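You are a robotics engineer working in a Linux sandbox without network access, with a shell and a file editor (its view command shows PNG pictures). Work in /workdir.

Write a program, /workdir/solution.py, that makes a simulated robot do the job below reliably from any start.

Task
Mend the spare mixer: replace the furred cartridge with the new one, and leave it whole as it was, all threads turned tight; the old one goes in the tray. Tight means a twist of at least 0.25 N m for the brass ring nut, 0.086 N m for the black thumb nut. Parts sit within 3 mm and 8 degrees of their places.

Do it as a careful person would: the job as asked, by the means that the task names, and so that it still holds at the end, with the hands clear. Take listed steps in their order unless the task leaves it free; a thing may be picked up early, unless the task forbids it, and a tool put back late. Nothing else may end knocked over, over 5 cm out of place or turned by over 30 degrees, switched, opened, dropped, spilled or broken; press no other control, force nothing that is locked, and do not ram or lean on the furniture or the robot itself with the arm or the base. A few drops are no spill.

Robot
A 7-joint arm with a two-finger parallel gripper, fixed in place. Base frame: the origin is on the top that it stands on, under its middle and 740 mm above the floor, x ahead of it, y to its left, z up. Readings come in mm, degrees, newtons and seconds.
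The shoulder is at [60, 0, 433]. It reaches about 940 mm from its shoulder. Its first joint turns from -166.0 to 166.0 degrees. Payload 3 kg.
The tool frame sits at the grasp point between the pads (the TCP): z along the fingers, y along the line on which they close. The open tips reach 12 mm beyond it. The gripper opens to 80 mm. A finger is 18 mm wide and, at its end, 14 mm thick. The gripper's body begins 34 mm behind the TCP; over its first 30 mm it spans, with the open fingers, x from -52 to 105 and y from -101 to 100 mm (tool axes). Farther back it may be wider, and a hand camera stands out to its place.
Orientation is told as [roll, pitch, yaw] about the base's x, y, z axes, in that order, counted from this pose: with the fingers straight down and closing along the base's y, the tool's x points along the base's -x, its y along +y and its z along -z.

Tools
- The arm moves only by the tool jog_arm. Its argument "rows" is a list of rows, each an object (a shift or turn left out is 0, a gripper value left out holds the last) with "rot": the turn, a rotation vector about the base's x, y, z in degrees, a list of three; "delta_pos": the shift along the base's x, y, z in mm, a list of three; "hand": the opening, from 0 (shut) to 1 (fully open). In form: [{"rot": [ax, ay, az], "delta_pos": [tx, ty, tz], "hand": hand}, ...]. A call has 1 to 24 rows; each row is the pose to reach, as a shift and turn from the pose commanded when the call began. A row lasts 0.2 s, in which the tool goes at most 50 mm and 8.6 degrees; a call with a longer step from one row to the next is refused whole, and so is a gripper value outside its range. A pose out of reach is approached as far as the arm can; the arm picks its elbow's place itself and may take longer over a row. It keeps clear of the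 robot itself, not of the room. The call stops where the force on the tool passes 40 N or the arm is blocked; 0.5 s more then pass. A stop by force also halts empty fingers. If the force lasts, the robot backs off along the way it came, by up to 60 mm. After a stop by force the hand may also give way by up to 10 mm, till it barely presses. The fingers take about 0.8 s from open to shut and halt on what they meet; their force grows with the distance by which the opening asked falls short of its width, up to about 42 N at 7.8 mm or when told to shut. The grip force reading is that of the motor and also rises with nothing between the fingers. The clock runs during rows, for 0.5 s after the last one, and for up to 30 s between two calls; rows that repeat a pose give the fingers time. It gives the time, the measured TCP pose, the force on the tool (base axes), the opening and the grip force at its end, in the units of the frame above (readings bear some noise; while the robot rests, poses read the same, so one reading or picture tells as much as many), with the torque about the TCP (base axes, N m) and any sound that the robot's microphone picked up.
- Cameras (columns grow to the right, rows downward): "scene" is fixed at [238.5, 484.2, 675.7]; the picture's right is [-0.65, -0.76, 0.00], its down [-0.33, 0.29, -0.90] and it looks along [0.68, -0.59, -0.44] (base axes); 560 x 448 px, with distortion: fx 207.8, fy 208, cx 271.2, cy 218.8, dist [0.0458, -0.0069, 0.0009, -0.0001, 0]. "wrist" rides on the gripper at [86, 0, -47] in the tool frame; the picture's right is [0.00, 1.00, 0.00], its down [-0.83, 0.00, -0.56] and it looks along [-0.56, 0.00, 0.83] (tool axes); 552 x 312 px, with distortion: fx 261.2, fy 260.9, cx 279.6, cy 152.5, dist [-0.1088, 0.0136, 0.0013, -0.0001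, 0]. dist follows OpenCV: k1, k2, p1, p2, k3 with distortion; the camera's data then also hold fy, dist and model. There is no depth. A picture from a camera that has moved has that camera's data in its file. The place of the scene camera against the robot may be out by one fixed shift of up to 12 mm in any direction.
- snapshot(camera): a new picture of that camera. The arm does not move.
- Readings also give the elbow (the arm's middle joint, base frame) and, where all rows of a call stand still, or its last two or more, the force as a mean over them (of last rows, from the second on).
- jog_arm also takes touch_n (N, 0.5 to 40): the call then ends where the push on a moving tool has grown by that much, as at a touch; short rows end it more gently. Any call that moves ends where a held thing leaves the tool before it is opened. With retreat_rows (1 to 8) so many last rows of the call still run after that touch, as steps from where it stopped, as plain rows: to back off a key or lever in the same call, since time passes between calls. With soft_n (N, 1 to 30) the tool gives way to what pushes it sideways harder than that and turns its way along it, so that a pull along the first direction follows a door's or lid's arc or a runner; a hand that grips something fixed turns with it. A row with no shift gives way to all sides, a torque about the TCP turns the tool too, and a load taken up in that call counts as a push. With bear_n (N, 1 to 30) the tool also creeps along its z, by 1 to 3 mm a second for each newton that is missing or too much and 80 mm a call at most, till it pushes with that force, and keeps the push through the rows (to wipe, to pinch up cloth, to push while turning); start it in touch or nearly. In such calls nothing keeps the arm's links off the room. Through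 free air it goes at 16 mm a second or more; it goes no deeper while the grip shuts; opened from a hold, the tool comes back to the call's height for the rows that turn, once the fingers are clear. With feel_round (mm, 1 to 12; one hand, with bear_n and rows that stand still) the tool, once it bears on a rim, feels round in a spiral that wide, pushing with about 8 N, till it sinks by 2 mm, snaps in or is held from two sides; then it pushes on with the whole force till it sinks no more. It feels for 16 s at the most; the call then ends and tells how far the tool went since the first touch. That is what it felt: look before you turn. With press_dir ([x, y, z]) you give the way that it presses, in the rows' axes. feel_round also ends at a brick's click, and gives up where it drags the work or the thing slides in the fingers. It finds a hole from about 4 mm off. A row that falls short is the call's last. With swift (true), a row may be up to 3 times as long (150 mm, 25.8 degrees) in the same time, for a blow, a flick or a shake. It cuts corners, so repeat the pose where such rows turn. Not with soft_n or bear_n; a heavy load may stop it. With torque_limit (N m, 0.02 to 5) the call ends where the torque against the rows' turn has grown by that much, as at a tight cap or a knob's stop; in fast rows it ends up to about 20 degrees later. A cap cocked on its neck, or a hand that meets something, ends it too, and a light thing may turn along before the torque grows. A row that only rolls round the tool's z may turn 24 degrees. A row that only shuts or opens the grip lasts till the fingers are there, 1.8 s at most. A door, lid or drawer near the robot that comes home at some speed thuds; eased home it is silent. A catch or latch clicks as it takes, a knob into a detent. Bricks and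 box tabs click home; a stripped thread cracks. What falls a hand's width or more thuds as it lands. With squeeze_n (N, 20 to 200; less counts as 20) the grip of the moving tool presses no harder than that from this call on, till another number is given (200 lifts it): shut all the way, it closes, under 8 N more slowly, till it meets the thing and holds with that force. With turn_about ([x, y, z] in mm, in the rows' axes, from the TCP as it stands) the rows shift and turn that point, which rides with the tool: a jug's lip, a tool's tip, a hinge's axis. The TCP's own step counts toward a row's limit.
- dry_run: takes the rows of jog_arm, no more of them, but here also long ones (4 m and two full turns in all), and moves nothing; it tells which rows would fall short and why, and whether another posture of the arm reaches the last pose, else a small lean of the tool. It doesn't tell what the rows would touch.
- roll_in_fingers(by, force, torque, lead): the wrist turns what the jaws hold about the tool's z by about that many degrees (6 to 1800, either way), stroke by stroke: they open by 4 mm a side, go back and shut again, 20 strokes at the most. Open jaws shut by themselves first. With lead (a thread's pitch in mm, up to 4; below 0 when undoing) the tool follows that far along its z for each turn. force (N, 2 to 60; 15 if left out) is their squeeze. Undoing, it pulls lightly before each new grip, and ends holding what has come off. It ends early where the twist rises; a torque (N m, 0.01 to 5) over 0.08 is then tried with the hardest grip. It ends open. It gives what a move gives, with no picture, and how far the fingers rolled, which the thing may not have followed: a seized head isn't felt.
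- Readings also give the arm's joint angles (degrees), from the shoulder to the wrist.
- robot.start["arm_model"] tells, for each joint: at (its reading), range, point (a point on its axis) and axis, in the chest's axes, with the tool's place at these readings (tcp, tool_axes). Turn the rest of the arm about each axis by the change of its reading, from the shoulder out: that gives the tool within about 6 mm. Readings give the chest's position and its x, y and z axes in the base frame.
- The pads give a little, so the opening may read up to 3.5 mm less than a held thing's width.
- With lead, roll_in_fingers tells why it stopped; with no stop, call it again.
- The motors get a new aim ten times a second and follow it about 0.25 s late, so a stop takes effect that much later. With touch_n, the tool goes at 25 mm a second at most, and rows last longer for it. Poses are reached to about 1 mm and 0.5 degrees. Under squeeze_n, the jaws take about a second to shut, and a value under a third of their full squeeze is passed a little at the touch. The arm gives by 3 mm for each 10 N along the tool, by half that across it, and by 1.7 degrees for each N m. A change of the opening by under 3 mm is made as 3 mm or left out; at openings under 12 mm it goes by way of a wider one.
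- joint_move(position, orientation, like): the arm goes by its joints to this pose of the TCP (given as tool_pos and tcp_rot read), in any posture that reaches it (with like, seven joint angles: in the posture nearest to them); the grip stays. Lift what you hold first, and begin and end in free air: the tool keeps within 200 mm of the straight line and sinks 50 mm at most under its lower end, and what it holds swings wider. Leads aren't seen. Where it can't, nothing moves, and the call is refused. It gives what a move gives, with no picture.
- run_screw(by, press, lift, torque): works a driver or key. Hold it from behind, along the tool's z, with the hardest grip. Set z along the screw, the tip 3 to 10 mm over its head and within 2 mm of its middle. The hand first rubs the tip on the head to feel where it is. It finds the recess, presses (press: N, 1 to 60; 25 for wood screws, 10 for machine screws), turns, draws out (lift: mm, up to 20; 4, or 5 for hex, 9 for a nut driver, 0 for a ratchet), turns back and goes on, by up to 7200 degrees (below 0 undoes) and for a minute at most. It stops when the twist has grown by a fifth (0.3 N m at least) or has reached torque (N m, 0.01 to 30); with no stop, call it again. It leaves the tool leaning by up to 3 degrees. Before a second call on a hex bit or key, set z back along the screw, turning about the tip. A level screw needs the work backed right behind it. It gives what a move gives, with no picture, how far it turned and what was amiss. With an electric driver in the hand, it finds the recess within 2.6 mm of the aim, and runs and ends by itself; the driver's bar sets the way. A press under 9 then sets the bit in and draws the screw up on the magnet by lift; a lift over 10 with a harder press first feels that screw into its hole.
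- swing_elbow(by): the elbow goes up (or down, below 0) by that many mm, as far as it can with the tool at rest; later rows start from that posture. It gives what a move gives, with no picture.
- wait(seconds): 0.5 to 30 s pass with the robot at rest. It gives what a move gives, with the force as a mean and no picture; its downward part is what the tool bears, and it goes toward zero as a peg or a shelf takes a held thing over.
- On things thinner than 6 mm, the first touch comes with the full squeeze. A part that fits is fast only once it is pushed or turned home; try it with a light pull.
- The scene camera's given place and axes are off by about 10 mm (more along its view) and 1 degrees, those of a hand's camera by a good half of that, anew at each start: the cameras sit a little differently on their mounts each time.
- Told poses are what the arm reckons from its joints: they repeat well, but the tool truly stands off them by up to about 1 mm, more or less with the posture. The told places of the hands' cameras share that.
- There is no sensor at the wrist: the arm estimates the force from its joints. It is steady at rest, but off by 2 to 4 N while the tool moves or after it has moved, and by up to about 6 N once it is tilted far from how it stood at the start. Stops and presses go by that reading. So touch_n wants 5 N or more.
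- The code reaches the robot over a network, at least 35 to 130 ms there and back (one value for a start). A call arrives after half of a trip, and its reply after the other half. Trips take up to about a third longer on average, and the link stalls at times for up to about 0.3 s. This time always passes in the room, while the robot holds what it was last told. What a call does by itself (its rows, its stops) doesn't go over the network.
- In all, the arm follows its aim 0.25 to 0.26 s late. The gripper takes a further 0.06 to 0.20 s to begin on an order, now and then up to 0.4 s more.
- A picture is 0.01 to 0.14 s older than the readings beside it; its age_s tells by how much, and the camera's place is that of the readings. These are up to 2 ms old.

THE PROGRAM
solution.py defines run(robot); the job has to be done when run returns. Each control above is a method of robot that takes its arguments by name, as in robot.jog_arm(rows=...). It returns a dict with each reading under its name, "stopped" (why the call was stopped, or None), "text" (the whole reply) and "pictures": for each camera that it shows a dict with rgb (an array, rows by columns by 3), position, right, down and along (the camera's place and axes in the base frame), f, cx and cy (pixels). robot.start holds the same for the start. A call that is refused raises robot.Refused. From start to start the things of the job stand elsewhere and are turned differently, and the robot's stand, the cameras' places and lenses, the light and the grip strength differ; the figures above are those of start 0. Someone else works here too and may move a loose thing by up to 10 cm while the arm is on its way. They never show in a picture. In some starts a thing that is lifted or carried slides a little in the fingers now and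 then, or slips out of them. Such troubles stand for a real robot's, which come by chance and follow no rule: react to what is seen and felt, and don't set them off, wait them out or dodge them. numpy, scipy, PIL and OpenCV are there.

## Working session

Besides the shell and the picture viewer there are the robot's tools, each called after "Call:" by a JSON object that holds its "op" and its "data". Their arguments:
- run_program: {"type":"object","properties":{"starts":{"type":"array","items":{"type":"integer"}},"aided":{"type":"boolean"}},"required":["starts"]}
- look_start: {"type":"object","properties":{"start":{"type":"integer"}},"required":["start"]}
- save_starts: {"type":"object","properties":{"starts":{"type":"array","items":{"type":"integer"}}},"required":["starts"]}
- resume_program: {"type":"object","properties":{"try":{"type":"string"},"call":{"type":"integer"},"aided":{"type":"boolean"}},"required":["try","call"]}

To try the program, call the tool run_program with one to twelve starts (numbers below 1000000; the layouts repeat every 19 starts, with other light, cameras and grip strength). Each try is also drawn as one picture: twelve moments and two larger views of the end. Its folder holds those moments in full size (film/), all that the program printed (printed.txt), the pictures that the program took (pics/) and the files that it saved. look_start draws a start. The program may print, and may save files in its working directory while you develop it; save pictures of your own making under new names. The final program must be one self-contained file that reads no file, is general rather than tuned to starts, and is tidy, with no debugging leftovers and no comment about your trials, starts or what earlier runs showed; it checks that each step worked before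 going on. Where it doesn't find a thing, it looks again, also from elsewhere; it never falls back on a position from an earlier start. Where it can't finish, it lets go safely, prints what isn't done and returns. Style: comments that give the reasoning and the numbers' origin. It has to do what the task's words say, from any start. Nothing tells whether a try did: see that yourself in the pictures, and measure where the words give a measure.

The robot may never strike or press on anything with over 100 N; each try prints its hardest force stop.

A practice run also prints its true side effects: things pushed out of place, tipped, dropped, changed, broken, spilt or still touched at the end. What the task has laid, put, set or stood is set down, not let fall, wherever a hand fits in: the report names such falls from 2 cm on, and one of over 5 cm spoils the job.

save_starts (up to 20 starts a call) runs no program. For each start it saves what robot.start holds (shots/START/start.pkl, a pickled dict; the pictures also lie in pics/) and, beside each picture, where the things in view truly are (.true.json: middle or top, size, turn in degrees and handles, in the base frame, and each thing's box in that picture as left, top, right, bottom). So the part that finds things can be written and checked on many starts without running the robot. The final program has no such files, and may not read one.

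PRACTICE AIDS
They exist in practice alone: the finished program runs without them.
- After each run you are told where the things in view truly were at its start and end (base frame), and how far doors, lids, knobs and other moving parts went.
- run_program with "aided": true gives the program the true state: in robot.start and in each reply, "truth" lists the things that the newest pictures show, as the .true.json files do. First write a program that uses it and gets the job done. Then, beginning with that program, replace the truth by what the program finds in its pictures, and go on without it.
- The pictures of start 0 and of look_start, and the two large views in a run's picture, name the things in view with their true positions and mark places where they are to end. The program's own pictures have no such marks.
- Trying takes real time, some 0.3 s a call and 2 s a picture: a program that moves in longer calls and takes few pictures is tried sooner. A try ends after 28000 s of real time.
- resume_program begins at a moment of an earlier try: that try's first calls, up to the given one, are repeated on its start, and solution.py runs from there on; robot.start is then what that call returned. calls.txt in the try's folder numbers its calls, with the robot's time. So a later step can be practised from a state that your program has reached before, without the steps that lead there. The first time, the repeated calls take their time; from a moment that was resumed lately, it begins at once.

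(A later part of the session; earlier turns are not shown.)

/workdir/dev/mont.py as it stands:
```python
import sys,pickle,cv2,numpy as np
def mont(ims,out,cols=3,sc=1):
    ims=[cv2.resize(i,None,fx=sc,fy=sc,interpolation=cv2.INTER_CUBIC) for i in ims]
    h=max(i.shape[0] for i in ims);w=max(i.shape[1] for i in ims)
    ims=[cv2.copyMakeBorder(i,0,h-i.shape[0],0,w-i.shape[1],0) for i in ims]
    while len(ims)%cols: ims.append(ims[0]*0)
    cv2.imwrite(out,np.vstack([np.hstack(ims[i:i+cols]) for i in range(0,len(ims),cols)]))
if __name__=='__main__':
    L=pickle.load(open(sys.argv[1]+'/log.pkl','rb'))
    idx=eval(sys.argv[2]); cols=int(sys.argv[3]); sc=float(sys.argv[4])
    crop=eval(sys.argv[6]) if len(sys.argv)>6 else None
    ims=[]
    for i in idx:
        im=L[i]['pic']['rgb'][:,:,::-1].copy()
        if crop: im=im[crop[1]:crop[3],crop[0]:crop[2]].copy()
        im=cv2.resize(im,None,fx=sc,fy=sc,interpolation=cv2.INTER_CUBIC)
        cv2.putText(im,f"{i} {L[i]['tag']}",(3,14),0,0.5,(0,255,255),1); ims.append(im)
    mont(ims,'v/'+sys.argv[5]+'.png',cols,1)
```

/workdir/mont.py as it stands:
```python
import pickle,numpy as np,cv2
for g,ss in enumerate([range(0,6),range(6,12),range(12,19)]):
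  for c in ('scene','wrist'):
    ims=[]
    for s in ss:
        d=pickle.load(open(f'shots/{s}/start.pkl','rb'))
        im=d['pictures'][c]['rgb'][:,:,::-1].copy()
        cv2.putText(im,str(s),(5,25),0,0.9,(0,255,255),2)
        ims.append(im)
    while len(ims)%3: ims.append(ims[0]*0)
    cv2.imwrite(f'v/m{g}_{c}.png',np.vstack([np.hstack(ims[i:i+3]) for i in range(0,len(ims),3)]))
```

```bash
cd /workdir; grep -n "roll_in_fingers" solution.py; n=$(grep -n "roll_in_fingers" solution.py | head -1 | cut -d: -f1); sed -n "$((n-45)),$((n+70))p" solution.py
```

```text
1955:            arm.note(self.robot.roll_in_fingers(by=360, force=force, torque=1.5 * TIGHT[part], lead=PITCH[part]))
        for angle in (0, 4, -4, 8, -8):
            arm.go(np.r_[arm.aim[:5], yaw + angle])
            self.press()
            self.check_hold()
            if (arm.pose @ self.held).p[2] < NEW.seat + 4:
                break
        arm.go(np.r_[arm.aim[:5], yaw])

    def click_on_collar(self, yaw):
        """The stud keeps a gripping hand from following it down, so the fingertips press on its top."""
        arm = self.arm
        arm.heard = ""
        self.lower_on(COLLAR, yaw, COLLAR.seat)
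        self.let_go()
        top = aim_at(self.on_axis(COLLAR.seat + COLLAR.points[:, 2].max() + 12), yaw)
        arm.go(raised(top, 20), opening=30)
        arm.feel(top, step=2)
        self.press()
        if "snap" not in arm.heard:
            raise Setback("the collar doesn't click on")

    def slip_on_lever(self, yaw):
        """It goes on as the stem's square is turned, and then over the spout within their play."""
        self.lower_on(LEVER, yaw + wrap(self.bench.where[NEW].yaw - self.bench.mixer.yaw) / 2, LEVER.seat)
        self.arm.go(np.r_[self.arm.aim[:5], yaw])

    def screw_on(self, part):
        """Start a nut on its thread, run it down till the fingers slide on it, and try its twist."""
        arm = self.arm
        start = easy_yaw(self.bench.mixer.p) + STROKE / 2
        self.lower_on(part, start, part.seat + PITCH[part] * THREAD / 360)
        for _ in range(3):
            self.twist(part, -STROKE)
            if not self.comes_off():
                break
            self.regrip(part, start)
        else:
            raise Setback(f"the {part.name} doesn't catch its thread")
        for _ in np.arange(0, THREAD, STROKE):      # it may have caught only at the end of that stroke
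            self.regrip(part, start)
            if not self.twist(part, -STROKE):
                break
        self.regrip(part, start - 100)
        arm.holding = None
        for force in (20, 30, 40):
            arm.note(self.robot.roll_in_fingers(by=360, force=force, torque=1.5 * TIGHT[part], lead=PITCH[part]))
            arm.aim = arm.at
            if "rose to the torque" in arm.reply["text"]:
                return
        raise Setback(f"the {part.name} doesn't get tight")

    def refit(self, part):
        """Put a part on the mixer and check that it sits right. One that sits wrong there comes off first."""
        bench = self.bench
        if bench.on_mixer(part):
            self.remove(part)
            self.locate(part)
        self.stand_ready(part)
        self.pick(part)
        if part in PITCH:
            self.screw_on(part)
        else:
            fit = {NEW: self.push_in_cartridge, COLLAR: self.click_on_collar, LEVER: self.slip_on_lever}[part]
            fit(self.yaw_to_fit(self.held))
        self.let_go()
        like, pose = self.see_on_mixer(part, [np.eye(3)])
        # The job allows 3 mm and 8 degrees; the picture tells them to about 1 mm and 1.5 degrees.
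        if like < SURE or abs(pose.p[2] - part.seat) > 2 or max(pose.tilt, abs(wrap(pose.yaw - bench.mixer.yaw))) > 6.5:
            raise Setback(f"the {part.name} doesn't sit right")
        bench.note(part, pose)

    # ---- setbacks

    def free_hand(self, part):
        """Put down a part that is still being carried, let go of any other, and lift the hand clear."""
        arm, bench = self.arm, self.bench
        if self.held:
            bench.note(part, arm.pose @ self.held)
        if arm.holding and not bench.on_mixer(part):
            self.check_hold()
            self.put_down(self.free_spots())
        elif arm.aim[2] < CLEAR or self.held:
            self.let_go()
        arm.go(raised(arm.aim, max(0, CLEAR - arm.aim[2])))

    def recover(self, part):
        """After a setback, see where things have got to."""
        bench = self.bench
        self.free_hand(part)
        if self.missed is MIXER:
            self.felt = []
            self.locate(MIXER)
        self.missed = None
        like, pose = 0, None
        if apart(bench.where[part].p, bench.mixer.p) < 90:
            steepest = 25 if part is THUMB_NUT else 80      # the others can hang on the stud or lie in the neck
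            tilts = [tilt * towards(way) for tilt in range(10, steepest, 13) for way in range(0, 360, 20)]
            like, pose = self.see_on_mixer(part, turn([np.zeros(3), *tilts]))
        # Some fit is always found on the mixer's many edges, so a fair one counts only if the part is nowhere else.
        if like < 0.72:
            try:
                pose = self.locate(part)
            except Trouble:
                if like < SURE:
                    raise
        bench.note(part, pose)

    def persist(self, step, part):
        """Do a step, and begin it anew after each setback."""
        for attempt in range(TRIES):
            try:
                if attempt:
                    self.recover(part)
                return step(part)
            except Setback as setback:
                print(f"Setback: {setback}.")
```

Call:
{"op": "run_program", "data": {"starts": [237,238,239,240,241,242,243,244,245,246,247,248]}}

```text
start 237: the program ran to its end; ended at 738 s after 434 calls; force stops 0; side effects: none; picture: runs/063_start237/film.png
truly, at the start (base frame, mm): new cartridge middle [137.0, 584.0, 50.0], turned -155.0 degrees; chrome tap lever middle [140.0, 453.0, 161.0], turned 90.0 degrees; chrome collar middle [140.0, 420.0, 127.0], turned 90.0 degrees; black thumb nut middle [140.0, 420.0, 174.0], turned 90.0 degrees; tray top [140.0, 695.0, 14.0], turned 90.0 degrees; tap leaflet middle [-243.0, 429.0, 133.0], turned 75.0 degrees; spare mixer middle [140.0, 451.0, 67.0], turned 90.0 degrees
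truly, at the end (base frame, mm): chrome tap lever middle [140.0, 454.0, 161.0], turned 90.0 degrees; chrome collar middle [140.0, 420.0, 127.0], turned 92.0 degrees; black thumb nut middle [140.0, 420.0, 174.0], turned 120.0 degrees; furred cartridge middle [134.0, 695.0, 54.0], turned 90.0 degrees; tray top [140.0, 695.0, 14.0], turned 90.0 degrees; spare mixer middle [140.0, 451.0, 67.0], turned 90.0 degrees; tap parts board middle [140.0, 450.0, 5.0], turned 90.0 degrees; tray middle [140.0, 695.0, 24.0], turned 90.0 degrees; tap leaflet middle [-243.0, 429.0, 133.0], turned 75.0 degrees
Setback: the thumb nut isn't where it was.
The mixer is mended.

start 238: the program ran to its end; ended at 729 s after 435 calls; force stops 0; side effects: none; picture: runs/063_start238/film.png
truly, at the start (base frame, mm): new cartridge middle [722.0, 277.0, 40.0], turned 62.0 degrees; chrome tap lever middle [490.0, 222.0, 161.0], turned 45.0 degrees; chrome collar middle [467.0, 198.0, 127.0], turned 45.0 degrees; black thumb nut middle [467.0, 198.0, 174.0], turned 45.0 degrees; tray top [661.0, 393.0, 14.0], turned 45.0 degrees; spare mixer middle [489.0, 220.0, 67.0], turned 45.0 degrees
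truly, at the end (base frame, mm): chrome tap lever middle [491.0, 222.0, 161.0], turned 45.0 degrees; chrome collar middle [467.0, 198.0, 127.0], turned 46.0 degrees; black thumb nut middle [467.0, 198.0, 174.0], turned 139.0 degrees; furred cartridge middle [661.0, 393.0, 54.0], turned 45.0 degrees; tray top [661.0, 393.0, 14.0], turned 45.0 degrees; spare mixer middle [489.0, 220.0, 67.0], turned 45.0 degrees; tap parts board middle [488.0, 219.0, 5.0], turned 45.0 degrees; tap leaflet middle [258.0, 314.0, 133.0], turned 54.0 degrees; tray middle [661.0, 393.0, 24.0], turned 45.0 degrees
Setback: the ring nut isn't where it was.
The mixer is mended.

start 239: the program ran to its end; ended at 772 s after 427 calls; force stops 2, the hardest at 40 N; side effects: none; picture: runs/063_start239/film.png
truly, at the start (base frame, mm): new cartridge middle [510.0, 317.0, 50.0], turned 62.0 degrees; chrome tap lever middle [349.0, 292.0, 161.0], turned 45.0 degrees; chrome collar middle [325.0, 269.0, 127.0], turned 45.0 degrees; black thumb nut middle [325.0, 269.0, 174.0], turned 45.0 degrees; tray top [520.0, 463.0, 14.0], turned 45.0 degrees; spare mixer middle [347.0, 291.0, 67.0], turned 45.0 degrees; tap parts board middle [346.0, 290.0, 5.0], turned 45.0 degrees
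truly, at the end (base frame, mm): chrome tap lever middle [350.0, 293.0, 161.0], turned 45.0 degrees; chrome collar middle [325.0, 269.0, 127.0], turned 42.0 degrees; black thumb nut middle [325.0, 269.0, 174.0], turned 129.0 degrees; furred cartridge middle [519.0, 466.0, 54.0], turned 45.0 degrees; tray top [520.0, 463.0, 14.0], turned 45.0 degrees; spare mixer middle [348.0, 291.0, 67.0], turned 45.0 degrees; tap parts board middle [347.0, 290.0, 5.0], turned 45.0 degrees; tap leaflet middle [60.0, 449.0, 133.0], turned 44.0 degrees; tray middle [520.0, 463.0, 24.0], turned 45.0 degrees
Setback: the lever has slipped out of the fingers.
The mixer is mended.

start 240: the program ran to its end; ended at 804 s after 455 calls; force stops 0; side effects: none; picture: runs/063_start240/film.png
truly, at the start (base frame, mm): new cartridge middle [439.0, 595.0, 16.0], turned 86.0 degrees; chrome tap lever middle [290.0, 453.0, 161.0], turned 90.0 degrees; chrome collar middle [290.0, 420.0, 127.0], turned 90.0 degrees; black thumb nut middle [290.0, 420.0, 174.0], turned 90.0 degrees; tray top [310.0, 694.0, 14.0], turned -23.0 degrees; spare mixer middle [290.0, 451.0, 67.0], turned 90.0 degrees
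truly, at the end (base frame, mm): chrome tap lever middle [290.0, 454.0, 161.0], turned 90.0 degrees; chrome collar middle [290.0, 420.0, 127.0], turned 90.0 degrees; black thumb nut middle [290.0, 420.0, 174.0], turned -149.0 degrees; furred cartridge middle [309.0, 695.0, 54.0], turned 91.0 degrees; tray top [310.0, 694.0, 14.0], turned -23.0 degrees; spare mixer middle [290.0, 452.0, 67.0], turned 90.0 degrees; tap parts board middle [290.0, 450.0, 5.0], turned 90.0 degrees; tray middle [310.0, 694.0, 24.0], turned -23.0 degrees
The mixer is mended.

start 241: the program ran to its end; ended at 741 s after 421 calls; force stops 1, the hardest at 40 N; side effects: none; picture: runs/063_start241/film.png
truly, at the start (base frame, mm): new cartridge middle [571.0, 394.0, 40.0], turned -156.0 degrees; chrome tap lever middle [349.0, 363.0, 161.0], turned 45.0 degrees; chrome collar middle [325.0, 339.0, 127.0], turned 45.0 degrees; black thumb nut middle [325.0, 339.0, 174.0], turned 45.0 degrees; tray top [520.0, 534.0, 14.0], turned 45.0 degrees; spare mixer middle [347.0, 362.0, 67.0], turned 45.0 degrees
truly, at the end (base frame, mm): chrome tap lever middle [349.0, 364.0, 161.0], turned 46.0 degrees; chrome collar middle [325.0, 340.0, 127.0], turned 43.0 degrees; black thumb nut middle [325.0, 340.0, 174.0], turned 66.0 degrees; furred cartridge middle [520.0, 537.0, 54.0], turned 45.0 degrees; tray top [520.0, 534.0, 14.0], turned 45.0 degrees; spare mixer middle [348.0, 362.0, 67.0], turned 45.0 degrees; tap parts board middle [347.0, 361.0, 5.0], turned 45.0 degrees; tray middle [520.0, 534.0, 24.0], turned 45.0 degrees
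The mixer is mended.

start 242: the program ran to its end; ended at 747 s after 413 calls; force stops 0; side effects: none; picture: runs/063_start242/film.png
truly, at the start (base frame, mm): new cartridge middle [681.0, 216.0, 50.0], turned 105.0 degrees; chrome tap lever middle [526.0, 186.0, 161.0], turned 45.0 degrees; chrome collar middle [502.0, 163.0, 127.0], turned 45.0 degrees; black thumb nut middle [502.0, 163.0, 174.0], turned 45.0 degrees; tray top [697.0, 357.0, 14.0], turned 45.0 degrees; tap leaflet middle [238.0, 439.0, 133.0], turned 59.0 degrees
truly, at the end (base frame, mm): chrome tap lever middle [526.0, 187.0, 161.0], turned 45.0 degrees; chrome collar middle [502.0, 163.0, 127.0], turned 45.0 degrees; black thumb nut middle [502.0, 163.0, 174.0], turned 152.0 degrees; furred cartridge middle [696.0, 358.0, 54.0], turned 45.0 degrees; tray top [697.0, 357.0, 14.0], turned 45.0 degrees; spare mixer middle [524.0, 185.0, 67.0], turned 45.0 degrees; tap parts board middle [523.0, 184.0, 5.0], turned 45.0 degrees; tray middle [697.0, 357.0, 24.0], turned 45.0 degrees; tap leaflet middle [238.0, 439.0, 133.0], turned 59.0 degrees
The mixer is mended.

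start 243: the program ran to its end; ended at 715 s after 417 calls; force stops 0; side effects: none; picture: runs/063_start243/film.png
truly, at the start (base frame, mm): new cartridge middle [678.0, 136.0, 50.0], turned -9.0 degrees; chrome tap lever middle [526.0, 116.0, 161.0], turned 45.0 degrees; chrome collar middle [502.0, 92.0, 127.0], turned 45.0 degrees; black thumb nut middle [502.0, 92.0, 174.0], turned 45.0 degrees; tray top [696.0, 287.0, 14.0], turned 45.0 degrees; tap leaflet middle [288.0, 371.0, 133.0], turned 21.0 degrees
truly, at the end (base frame, mm): chrome tap lever middle [526.0, 116.0, 161.0], turned 45.0 degrees; chrome collar middle [502.0, 93.0, 127.0], turned 44.0 degrees; black thumb nut middle [502.0, 93.0, 174.0], turned 165.0 degrees; furred cartridge middle [696.0, 288.0, 54.0], turned 45.0 degrees; tray top [697.0, 287.0, 14.0], turned 45.0 degrees; spare mixer middle [524.0, 115.0, 67.0], turned 45.0 degrees; tap parts board middle [523.0, 113.0, 5.0], turned 45.0 degrees; tray middle [697.0, 287.0, 24.0], turned 45.0 degrees; tap leaflet middle [288.0, 371.0, 133.0], turned 21.0 degrees
The mixer is mended.

start 244: the program ran to its end; ended at 750 s after 435 calls; force stops 0; side effects: none; picture: runs/063_start244/film.png
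truly, at the start (base frame, mm): new cartridge middle [233.0, 566.0, 50.0], turned 84.0 degrees; chrome tap lever middle [240.0, 403.0, 161.0], turned 90.0 degrees; chrome collar middle [240.0, 370.0, 127.0], turned 90.0 degrees; black thumb nut middle [240.0, 370.0, 174.0], turned 90.0 degrees; tray top [240.0, 645.0, 14.0], turned 90.0 degrees; tap leaflet middle [-95.0, 455.0, 133.0], turned 72.0 degrees
truly, at the end (base frame, mm): chrome tap lever middle [241.0, 404.0, 161.0], turned 89.0 degrees; chrome collar middle [240.0, 370.0, 127.0], turned 89.0 degrees; black thumb nut middle [240.0, 370.0, 174.0], turned -164.0 degrees; furred cartridge middle [238.0, 645.0, 54.0], turned 90.0 degrees; tray top [240.0, 645.0, 14.0], turned 90.0 degrees; spare mixer middle [240.0, 401.0, 67.0], turned 90.0 degrees; tap parts board middle [240.0, 400.0, 5.0], turned 90.0 degrees; tray middle [240.0, 645.0, 24.0], turned 90.0 degrees; tap leaflet middle [-95.0, 455.0, 133.0], turned 72.0 degrees
The mixer is mended.

start 245: the program ran to its end; ended at 810 s after 451 calls; force stops 0; side effects: none; picture: runs/063_start245/film.png
truly, at the start (base frame, mm): new cartridge middle [359.0, 694.0, 40.0], turned 148.0 degrees; chrome tap lever middle [240.0, 503.0, 161.0], turned 90.0 degrees; chrome collar middle [240.0, 470.0, 127.0], turned 90.0 degrees; black thumb nut middle [240.0, 470.0, 174.0], turned 90.0 degrees; tray top [240.0, 745.0, 14.0], turned 90.0 degrees; spare mixer middle [240.0, 501.0, 67.0], turned 90.0 degrees
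truly, at the end (base frame, mm): chrome tap lever middle [240.0, 504.0, 161.0], turned 90.0 degrees; chrome collar middle [240.0, 470.0, 127.0], turned 90.0 degrees; black thumb nut middle [240.0, 470.0, 174.0], turned -163.0 degrees; furred cartridge middle [241.0, 746.0, 54.0], turned 91.0 degrees; tray top [240.0, 745.0, 14.0], turned 90.0 degrees; spare mixer middle [240.0, 501.0, 67.0], turned 90.0 degrees; tap parts board middle [240.0, 500.0, 5.0], turned 90.0 degrees; tap leaflet middle [-44.0, 538.0, 133.0], turned 98.0 degrees; tray middle [240.0, 745.0, 24.0], turned 90.0 degrees
Setback: the ring nut has slipped out of the fingers.
The mixer is mended.

start 246: the program ran to its end; ended at 932 s after 545 calls; force stops 0; side effects: none; picture: runs/063_start246/film.png
truly, at the start (base frame, mm): new cartridge middle [413.0, 645.0, 40.0], turned 180.0 degrees; chrome tap lever middle [290.0, 503.0, 161.0], turned 90.0 degrees; chrome collar middle [290.0, 470.0, 127.0], turned 90.0 degrees; black thumb nut middle [290.0, 470.0, 174.0], turned 90.0 degrees; tray top [290.0, 745.0, 14.0], turned 90.0 degrees; tap leaflet middle [-105.0, 528.0, 133.0], turned 109.0 degrees; spare mixer middle [290.0, 501.0, 67.0], turned 90.0 degrees; tap parts board middle [290.0, 500.0, 5.0], turned 90.0 degrees; tray middle [290.0, 745.0, 24.0], turned 90.0 degrees
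truly, at the end (base frame, mm): chrome tap lever middle [290.0, 504.0, 161.0], turned 91.0 degrees; chrome collar middle [291.0, 470.0, 127.0], turned 88.0 degrees; black thumb nut middle [291.0, 470.0, 174.0], turned -166.0 degrees; furred cartridge middle [291.0, 746.0, 54.0], turned 90.0 degrees; tray top [290.0, 745.0, 14.0], turned 90.0 degrees; spare mixer middle [291.0, 502.0, 67.0], turned 90.0 degrees; tap parts board middle [290.0, 500.0, 5.0], turned 90.0 degrees; tray middle [290.0, 745.0, 24.0], turned 90.0 degrees
Setback: the fingers met something over the ring nut.
Setback: the fingers missed the ring nut.
Setback: the fingers missed the ring nut.
The mixer is mended.

start 247: the program ran to its end; ended at 788 s after 448 calls; force stops 0; side effects: none; picture: runs/063_start247/film.png
truly, at the start (base frame, mm): new cartridge middle [655.0, 203.0, 40.0], turned 30.0 degrees; chrome tap lever middle [490.0, 222.0, 161.0], turned 45.0 degrees; chrome collar middle [467.0, 198.0, 127.0], turned 45.0 degrees; black thumb nut middle [467.0, 198.0, 174.0], turned 45.0 degrees; tray top [661.0, 393.0, 14.0], turned 45.0 degrees; tap leaflet middle [181.0, 380.0, 133.0], turned 27.0 degrees; spare mixer middle [489.0, 220.0, 67.0], turned 45.0 degrees
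truly, at the end (base frame, mm): chrome tap lever middle [491.0, 222.0, 161.0], turned 45.0 degrees; chrome collar middle [467.0, 198.0, 127.0], turned 45.0 degrees; black thumb nut middle [467.0, 198.0, 174.0], turned 141.0 degrees; furred cartridge middle [663.0, 392.0, 54.0], turned 45.0 degrees; tray top [661.0, 393.0, 14.0], turned 45.0 degrees; spare mixer middle [489.0, 220.0, 67.0], turned 45.0 degrees; tap parts board middle [488.0, 219.0, 5.0], turned 45.0 degrees; tray middle [661.0, 393.0, 24.0], turned 45.0 degrees; tap leaflet middle [154.0, 376.0, 133.0], turned 30.0 degrees
Setback: the ring nut isn't where it was.
The mixer is mended.

start 248: the program ran to its end; ended at 729 s after 433 calls; force stops 0; side effects: none; picture: runs/063_start248/film.png
truly, at the start (base frame, mm): new cartridge middle [441.0, 551.0, 17.0], turned 97.0 degrees; chrome tap lever middle [290.0, 453.0, 161.0], turned 90.0 degrees; chrome collar middle [290.0, 420.0, 127.0], turned 90.0 degrees; tray top [290.0, 695.0, 14.0], turned 90.0 degrees
truly, at the end (base frame, mm): chrome tap lever middle [290.0, 455.0, 161.0], turned 91.0 degrees; chrome collar middle [290.0, 421.0, 127.0], turned 91.0 degrees; black thumb nut middle [290.0, 421.0, 174.0], turned -175.0 degrees; furred cartridge middle [291.0, 696.0, 54.0], turned 90.0 degrees; tray top [290.0, 695.0, 14.0], turned 90.0 degrees; spare mixer middle [290.0, 452.0, 67.0], turned 90.0 degrees; tap parts board middle [290.0, 450.0, 5.0], turned 90.0 degrees; tap leaflet middle [9.0, 550.0, 133.0], turned 89.0 degrees; tray middle [290.0, 695.0, 24.0], turned 90.0 degrees
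The mixer is mended.
```

```bash
cd /workdir; for s in 239 241 246 247; do echo == $s; grep -n -i "stop\|force\|block" runs/063_start$s/calls.txt | cut -c1-220 | head -40; done; head -5 runs/063_start241/calls.txt; ls runs/063_start246/pics | wc -l; ls runs/063_start247/pics | wc -l
```

```text
== 239
== 241
== 246
== 247
1 1.1 s jog_arm
2 5.7 s jog_arm
3 5.8 s snapshot
4 9.3 s jog_arm
5 10.9 s joint_move
184
156
```

View /workdir/runs/063_start247/film.png

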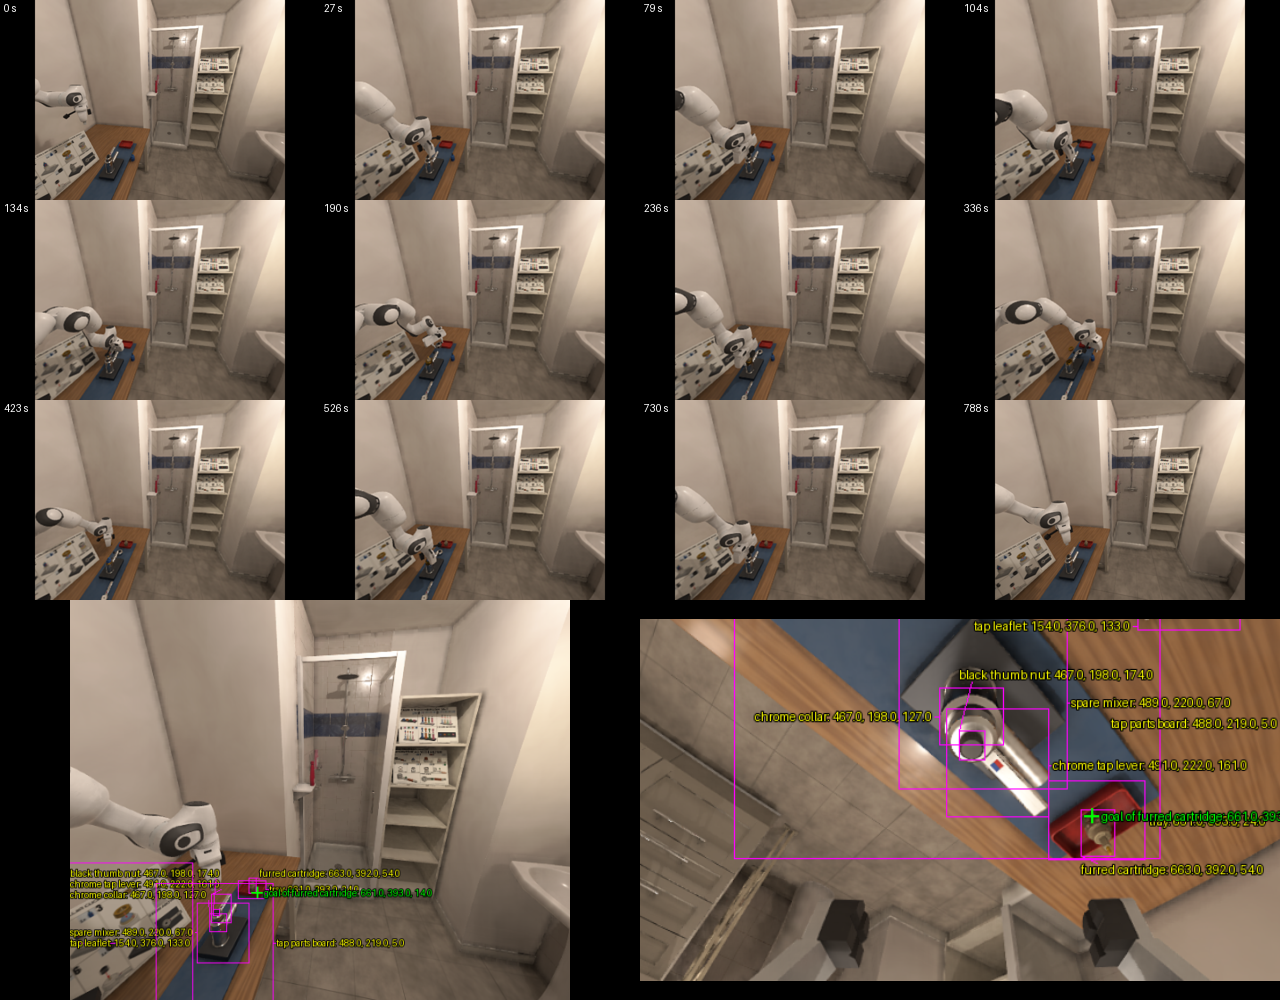

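View /workdir/runs/063_start246/film.png

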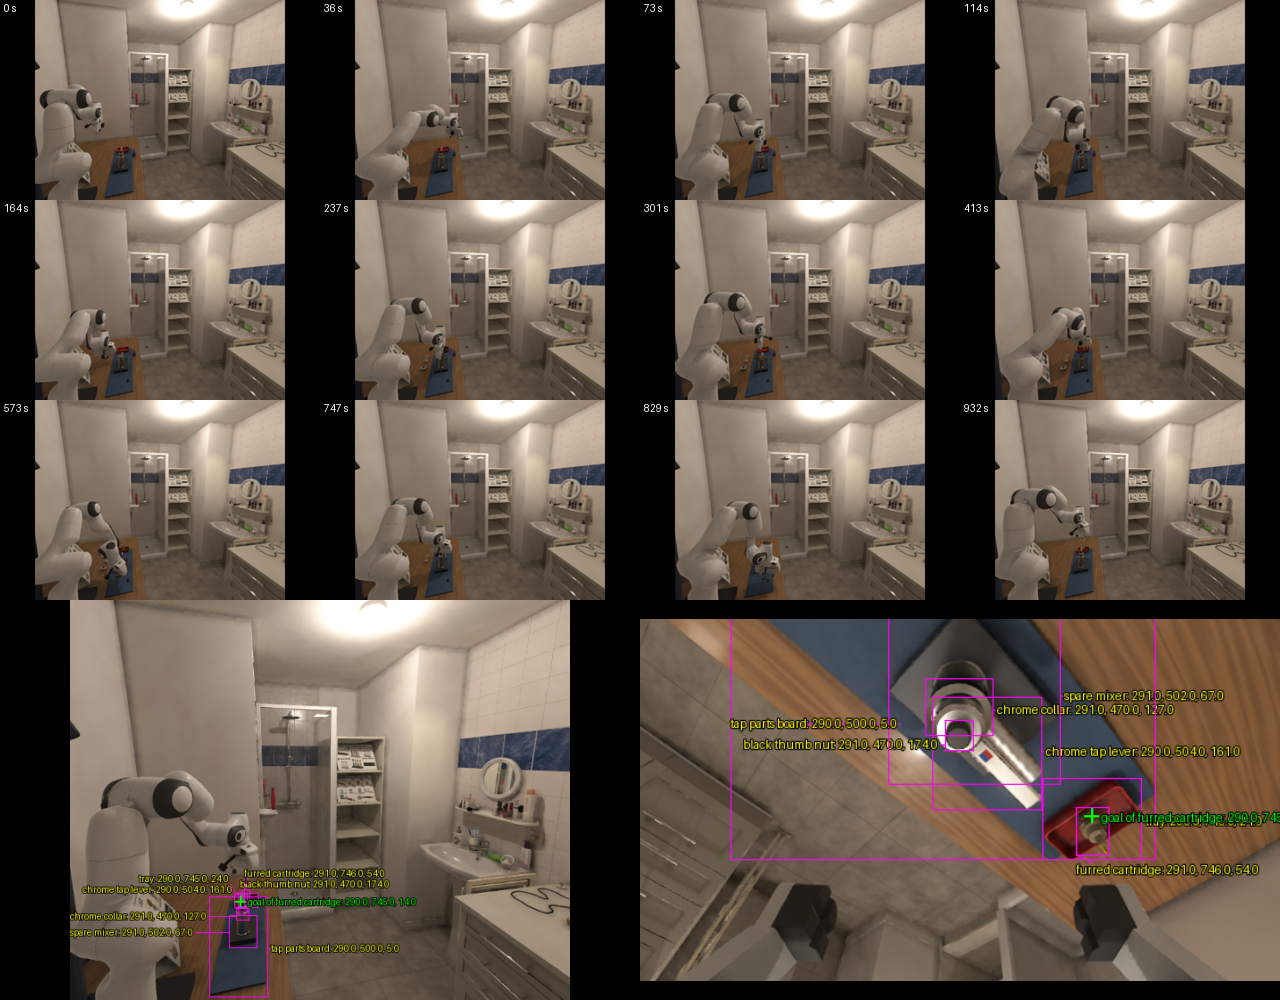

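```bash
cd /workdir && cat dev/pm.py; ls runs/063_start247/pics | grep png | tr '\n' ' '; echo; grep -n snapshot runs/063_start247/calls.txt | awk '{print $1"@"$2}' | tr '\n' ' '; echo; cat dev/build.py; cat dev/wrap.py | head -120
```

```text
import sys,cv2,glob
sys.path.insert(0,'/workdir/dev')
from mont import mont
run,a,b,cols,sc=sys.argv[1],int(sys.argv[2]),int(sys.argv[3]),int(sys.argv[4]),float(sys.argv[5])
ims=[]
for f in sorted(glob.glob(f'runs/{run}/pics/*_wrist.png')):
    n=int(f.split('/')[-1][:3])
    if a<=n<=b:
        im=cv2.resize(cv2.imread(f),None,fx=sc,fy=sc,interpolation=cv2.INTER_AREA); cv2.putText(im,str(n),(3,14),0,0.5,(0,255,255),1); ims.append(im)
mont(ims,'v/pm.png',cols,1)
000_scene.png 000_wrist.png 004_wrist.png 007_wrist.png 010_wrist.png 012_wrist.png 015_wrist.png 018_wrist.png 022_wrist.png 026_wrist.png 030_wrist.png 036_wrist.png 081_wrist.png 087_wrist.png 091_wrist.png 099_wrist.png 105_wrist.png 110_wrist.png 123_wrist.png 129_wrist.png 133_wrist.png 177_wrist.png 182_wrist.png 184_wrist.png 188_wrist.png 191_wrist.png 201_wrist.png 202_wrist.png 207_wrist.png 212_wrist.png 214_wrist.png 221_wrist.png 222_wrist.png 235_wrist.png 241_wrist.png 242_wrist.png 246_wrist.png 247_wrist.png 250_wrist.png 256_wrist.png 261_wrist.png 264_wrist.png 266_wrist.png 280_wrist.png 286_wrist.png 291_wrist.png 294_wrist.png 296_wrist.png 307_wrist.png 308_wrist.png 353_wrist.png 354_wrist.png 357_wrist.png 358_wrist.png 361_wrist.png 363_wrist.png 374_wrist.png 375_wrist.png 393_wrist.png 394_wrist.png 397_wrist.png 398_wrist.png 401_wrist.png 403_wrist.png 411_wrist.png 412_wrist.png 424_wrist.png 425_wrist.png 428_wrist.png 429_wrist.png 432_wrist.png 434_wrist.png 447_wrist.png 448_wrist.png 491_wrist.png 492_wrist.png 495_wrist.png 496_wrist.png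 
3:3@5.9 6:6@10.7 8:8@14.9 10:10@19.1 12:12@21.3 15:15@24.8 18:18@28.2 21:21@42.5 24:24@50.2 29:29@65.2 64:64@128.7 69:69@138.2 72:72@142.3 79:79@154.7 84:84@164.6 88:88@170.6 99:99@190.9 104:104@200.4 108:108@209.7 146:146@280.3 151:151@290.1 153:153@292.6 156:156@299.2 159:159@305.3 168:168@320.8 169:169@321.2 174:174@330.6 178:178@338.0 180:180@339.0 187:187@349.8 188:188@350.0 200:200@365.0 206:206@372.3 207:207@372.5 210:210@377.4 211:211@377.6 214:214@383.2 220:220@390.1 224:224@397.6 227:227@405.5 229:229@406.6 242:242@430.6 248:248@442.7 252:252@450.5 255:255@458.2 257:257@459.2 267:267@476.6 268:268@476.8 310:310@568.3 311:311@568.4 314:314@573.3 315:315@573.5 318:318@581.3 320:320@582.3 330:330@597.8 331:331@598.0 348:348@625.7 349:349@625.9 352:352@630.8 353:353@631.0 356:356@637.7 358:358@638.7 366:366@651.5 367:367@651.7 378:378@668.4 379:379@668.5 382:382@673.4 383:383@673.6 386:386@680.7 388:388@681.7 400:400@701.7 401:401@701.9 442:442@781.1 443:443@781.3 446:446@786.2 447:447@786.3 
"""build.py [final | RUN CALL]: src/*.py -> solution.py"""
import sys,glob,re
s=''.join(open(f).read() for f in sorted(glob.glob('/workdir/src/*.py')))
if sys.argv[1:]==['final']: s=re.sub(r'(?m)^ *trace\(.*\n','',s)
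else:
    s+=open('/workdir/dev/wrap.py').read()
    if sys.argv[1:]==['fault']: s+='_FAULT=0.4\n'
    if len(sys.argv)==3: s+=f'_REPLAY=("/workdir/runs/{sys.argv[1]}/log.pkl",{sys.argv[2]})\n'
open('/workdir/solution.py','w').write(s); compile(s,'s','exec'); print(len(s.split('\n')),'lines')


# ===== dev wrapper =====
import pickle as _pk, traceback as _tb, time as _tm
_LOG=[]; _TR=[]; _REPLAY=None
def _fmt(a):
    if isinstance(a,(float,np.floating)): return f'{a:.2f}'
    if isinstance(a,np.ndarray): return '['+' '.join(f'{x:.1f}' if abs(x)>9 else f'{x:.2f}' for x in a.ravel())+']'
    if isinstance(a,(list,tuple)): return '('+' '.join(map(_fmt,a))+')'
    if isinstance(a,str) and '\n' in a: return ' | '.join(l for l in a.split('\n') if not l.startswith(('elbow','chest','joint','time_s','tool_pos','tcp_rot','contact_force','opening','grip_force','mean force','stops so')))
    return str(a)
def trace(*a):
    t=next((r['time_s'] for _,_,r in _LOG[::-1] if isinstance(r,dict) and 'time_s' in r),0)
    _TR.append(f'{len(_LOG)-1} {t:.0f}s '+' '.join(map(_fmt,a)))
_FAULT=0; _DROPS=[]; _RNG=[]
def _inject(kw):
    import sys
    f=sys._getframe(3)
    if not _FAULT or f.f_code.co_name!='travel': return False
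    arm=f.f_locals['arm']
    if not _RNG: _RNG.append(np.random.default_rng(int(_LOG[0][2]['pictures']['wrist']['rgb'].sum())))
    if not arm.holding or arm.holding in _DROPS or len(kw['rows'])<6 or _RNG[0].random()>_FAULT: return False
    _DROPS.append(arm.holding); k=int(_RNG[0].integers(0,len(kw['rows'])-2))
    kw['rows']=kw['rows'][:k+3]
    for row in kw['rows'][k:]: row['hand']=min(1,(arm.opening+8)/80)
    trace('INJECT',arm.holding.name); return True
class _Proxy:
    def __init__(s,robot,old=()):
        s._r=robot; s._old=list(old); s.Refused=robot.Refused
        s.start=s._old[0][2] if old else robot.start; _LOG.append(('start',{},s.start))
    def __getattr__(s,name):
        def call(**kw):
            if len(_LOG)<len(s._old):
                n,k,r=s._old[len(_LOG)]; assert n==name,(len(_LOG),n,name)
                if n=='jog_arm':
                    d=np.abs(np.r_[k['rows'][-1]['delta_pos'],k['rows'][-1]['rot']]-np.r_[kw['rows'][-1]['delta_pos'],kw['rows'][-1]['rot']]).max()
                    if d>.5: trace('REPLAY DIFF',d)
                kw=k
            else:
                drop=name=='jog_arm' and _inject(kw)
                try: r=getattr(s._r,name)(**kw)
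                except s.Refused as e: r=str(e)
                if drop: r['text']+='\nINJECTED: left the tool'
            _LOG.append((name,kw,r))
            if isinstance(r,str): trace('REFUSED',name,r); raise s.Refused(r)
            if r.get('heard') or (r.get('stopped') and 'touch_n' not in kw) or 'out of reach' in r['text']: trace('!!',name,r['text'])
            return r
        return call
_run=run
def run(robot):
    old=_pk.load(open(_REPLAY[0],'rb'))[:_REPLAY[1]+1] if _REPLAY else ()
    try: _run(_Proxy(robot,old))
    except Exception: e=_tb.format_exc(); _TR.append(e); print(e[-400:])
    finally:
        trace('END cpu',_tm.process_time()); print(_TR[-1])
        open('trace.txt','w').write('\n'.join(_TR)+'\n'); _pk.dump(_LOG,open('log.pkl','wb'))
```

```bash
cd /workdir && wc -l src/*.py
```

```text
   198 src/a_head.py
   109 src/b_models.py
   179 src/c_fit.py
   237 src/d_find.py
   239 src/e_arm.py
   183 src/f_bench.py
   567 src/g_hand.py
   356 src/h_job.py
  2068 total
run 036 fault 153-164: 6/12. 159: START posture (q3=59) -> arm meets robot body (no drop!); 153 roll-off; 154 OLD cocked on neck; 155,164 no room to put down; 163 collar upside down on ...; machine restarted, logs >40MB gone
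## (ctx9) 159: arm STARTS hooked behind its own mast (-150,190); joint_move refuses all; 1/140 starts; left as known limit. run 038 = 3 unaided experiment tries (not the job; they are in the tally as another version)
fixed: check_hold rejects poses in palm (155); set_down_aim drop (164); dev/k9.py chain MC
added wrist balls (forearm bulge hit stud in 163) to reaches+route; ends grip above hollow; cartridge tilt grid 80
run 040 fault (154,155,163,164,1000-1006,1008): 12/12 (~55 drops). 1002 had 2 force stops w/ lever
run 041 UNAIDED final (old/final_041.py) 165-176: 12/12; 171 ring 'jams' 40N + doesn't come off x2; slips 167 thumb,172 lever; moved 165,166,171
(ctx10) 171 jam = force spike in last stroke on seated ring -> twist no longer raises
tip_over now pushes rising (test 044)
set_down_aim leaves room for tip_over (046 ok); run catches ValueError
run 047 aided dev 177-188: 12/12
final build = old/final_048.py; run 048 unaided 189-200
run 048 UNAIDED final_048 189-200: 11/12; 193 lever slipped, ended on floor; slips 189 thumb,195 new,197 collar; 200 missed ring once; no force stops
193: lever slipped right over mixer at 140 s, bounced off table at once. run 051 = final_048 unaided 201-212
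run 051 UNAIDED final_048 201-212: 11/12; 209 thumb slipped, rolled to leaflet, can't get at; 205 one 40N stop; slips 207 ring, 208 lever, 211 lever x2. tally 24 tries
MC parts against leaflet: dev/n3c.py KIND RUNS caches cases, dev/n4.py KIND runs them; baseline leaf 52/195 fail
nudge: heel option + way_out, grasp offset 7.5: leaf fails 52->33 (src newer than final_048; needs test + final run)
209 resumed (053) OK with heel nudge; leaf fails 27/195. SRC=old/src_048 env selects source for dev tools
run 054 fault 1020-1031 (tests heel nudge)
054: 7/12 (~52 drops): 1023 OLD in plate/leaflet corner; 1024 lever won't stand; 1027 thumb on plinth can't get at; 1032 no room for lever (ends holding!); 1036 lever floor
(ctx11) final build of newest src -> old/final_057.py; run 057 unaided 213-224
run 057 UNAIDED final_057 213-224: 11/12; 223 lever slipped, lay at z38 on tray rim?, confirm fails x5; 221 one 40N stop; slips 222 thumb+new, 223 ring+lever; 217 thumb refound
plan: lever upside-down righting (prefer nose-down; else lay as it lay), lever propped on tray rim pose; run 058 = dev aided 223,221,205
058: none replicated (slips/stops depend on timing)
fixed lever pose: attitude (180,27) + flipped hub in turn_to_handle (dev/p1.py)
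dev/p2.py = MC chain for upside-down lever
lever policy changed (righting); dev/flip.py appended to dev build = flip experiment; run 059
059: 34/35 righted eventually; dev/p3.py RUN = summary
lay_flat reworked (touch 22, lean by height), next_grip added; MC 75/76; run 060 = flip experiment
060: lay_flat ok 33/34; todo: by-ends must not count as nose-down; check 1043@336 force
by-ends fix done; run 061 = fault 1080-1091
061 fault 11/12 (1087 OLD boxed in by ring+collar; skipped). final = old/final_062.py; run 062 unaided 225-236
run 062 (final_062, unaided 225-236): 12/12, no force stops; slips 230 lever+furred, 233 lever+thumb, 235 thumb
```

```bash
cd /workdir; python dev/pm.py 063_start247 0 250 6 0.55; cp v/pm.png v/pm1.png; python dev/pm.py 063_start247 251 500 6 0.55; ls runs/063_start247/film
```

```text
00_0s.png
01_27s.png
02_79s.png
03_104s.png
04_134s.png
05_190s.png
06_236s.png
07_336s.png
08_423s.png
09_526s.png
10_730s.png
11_788s.png
```

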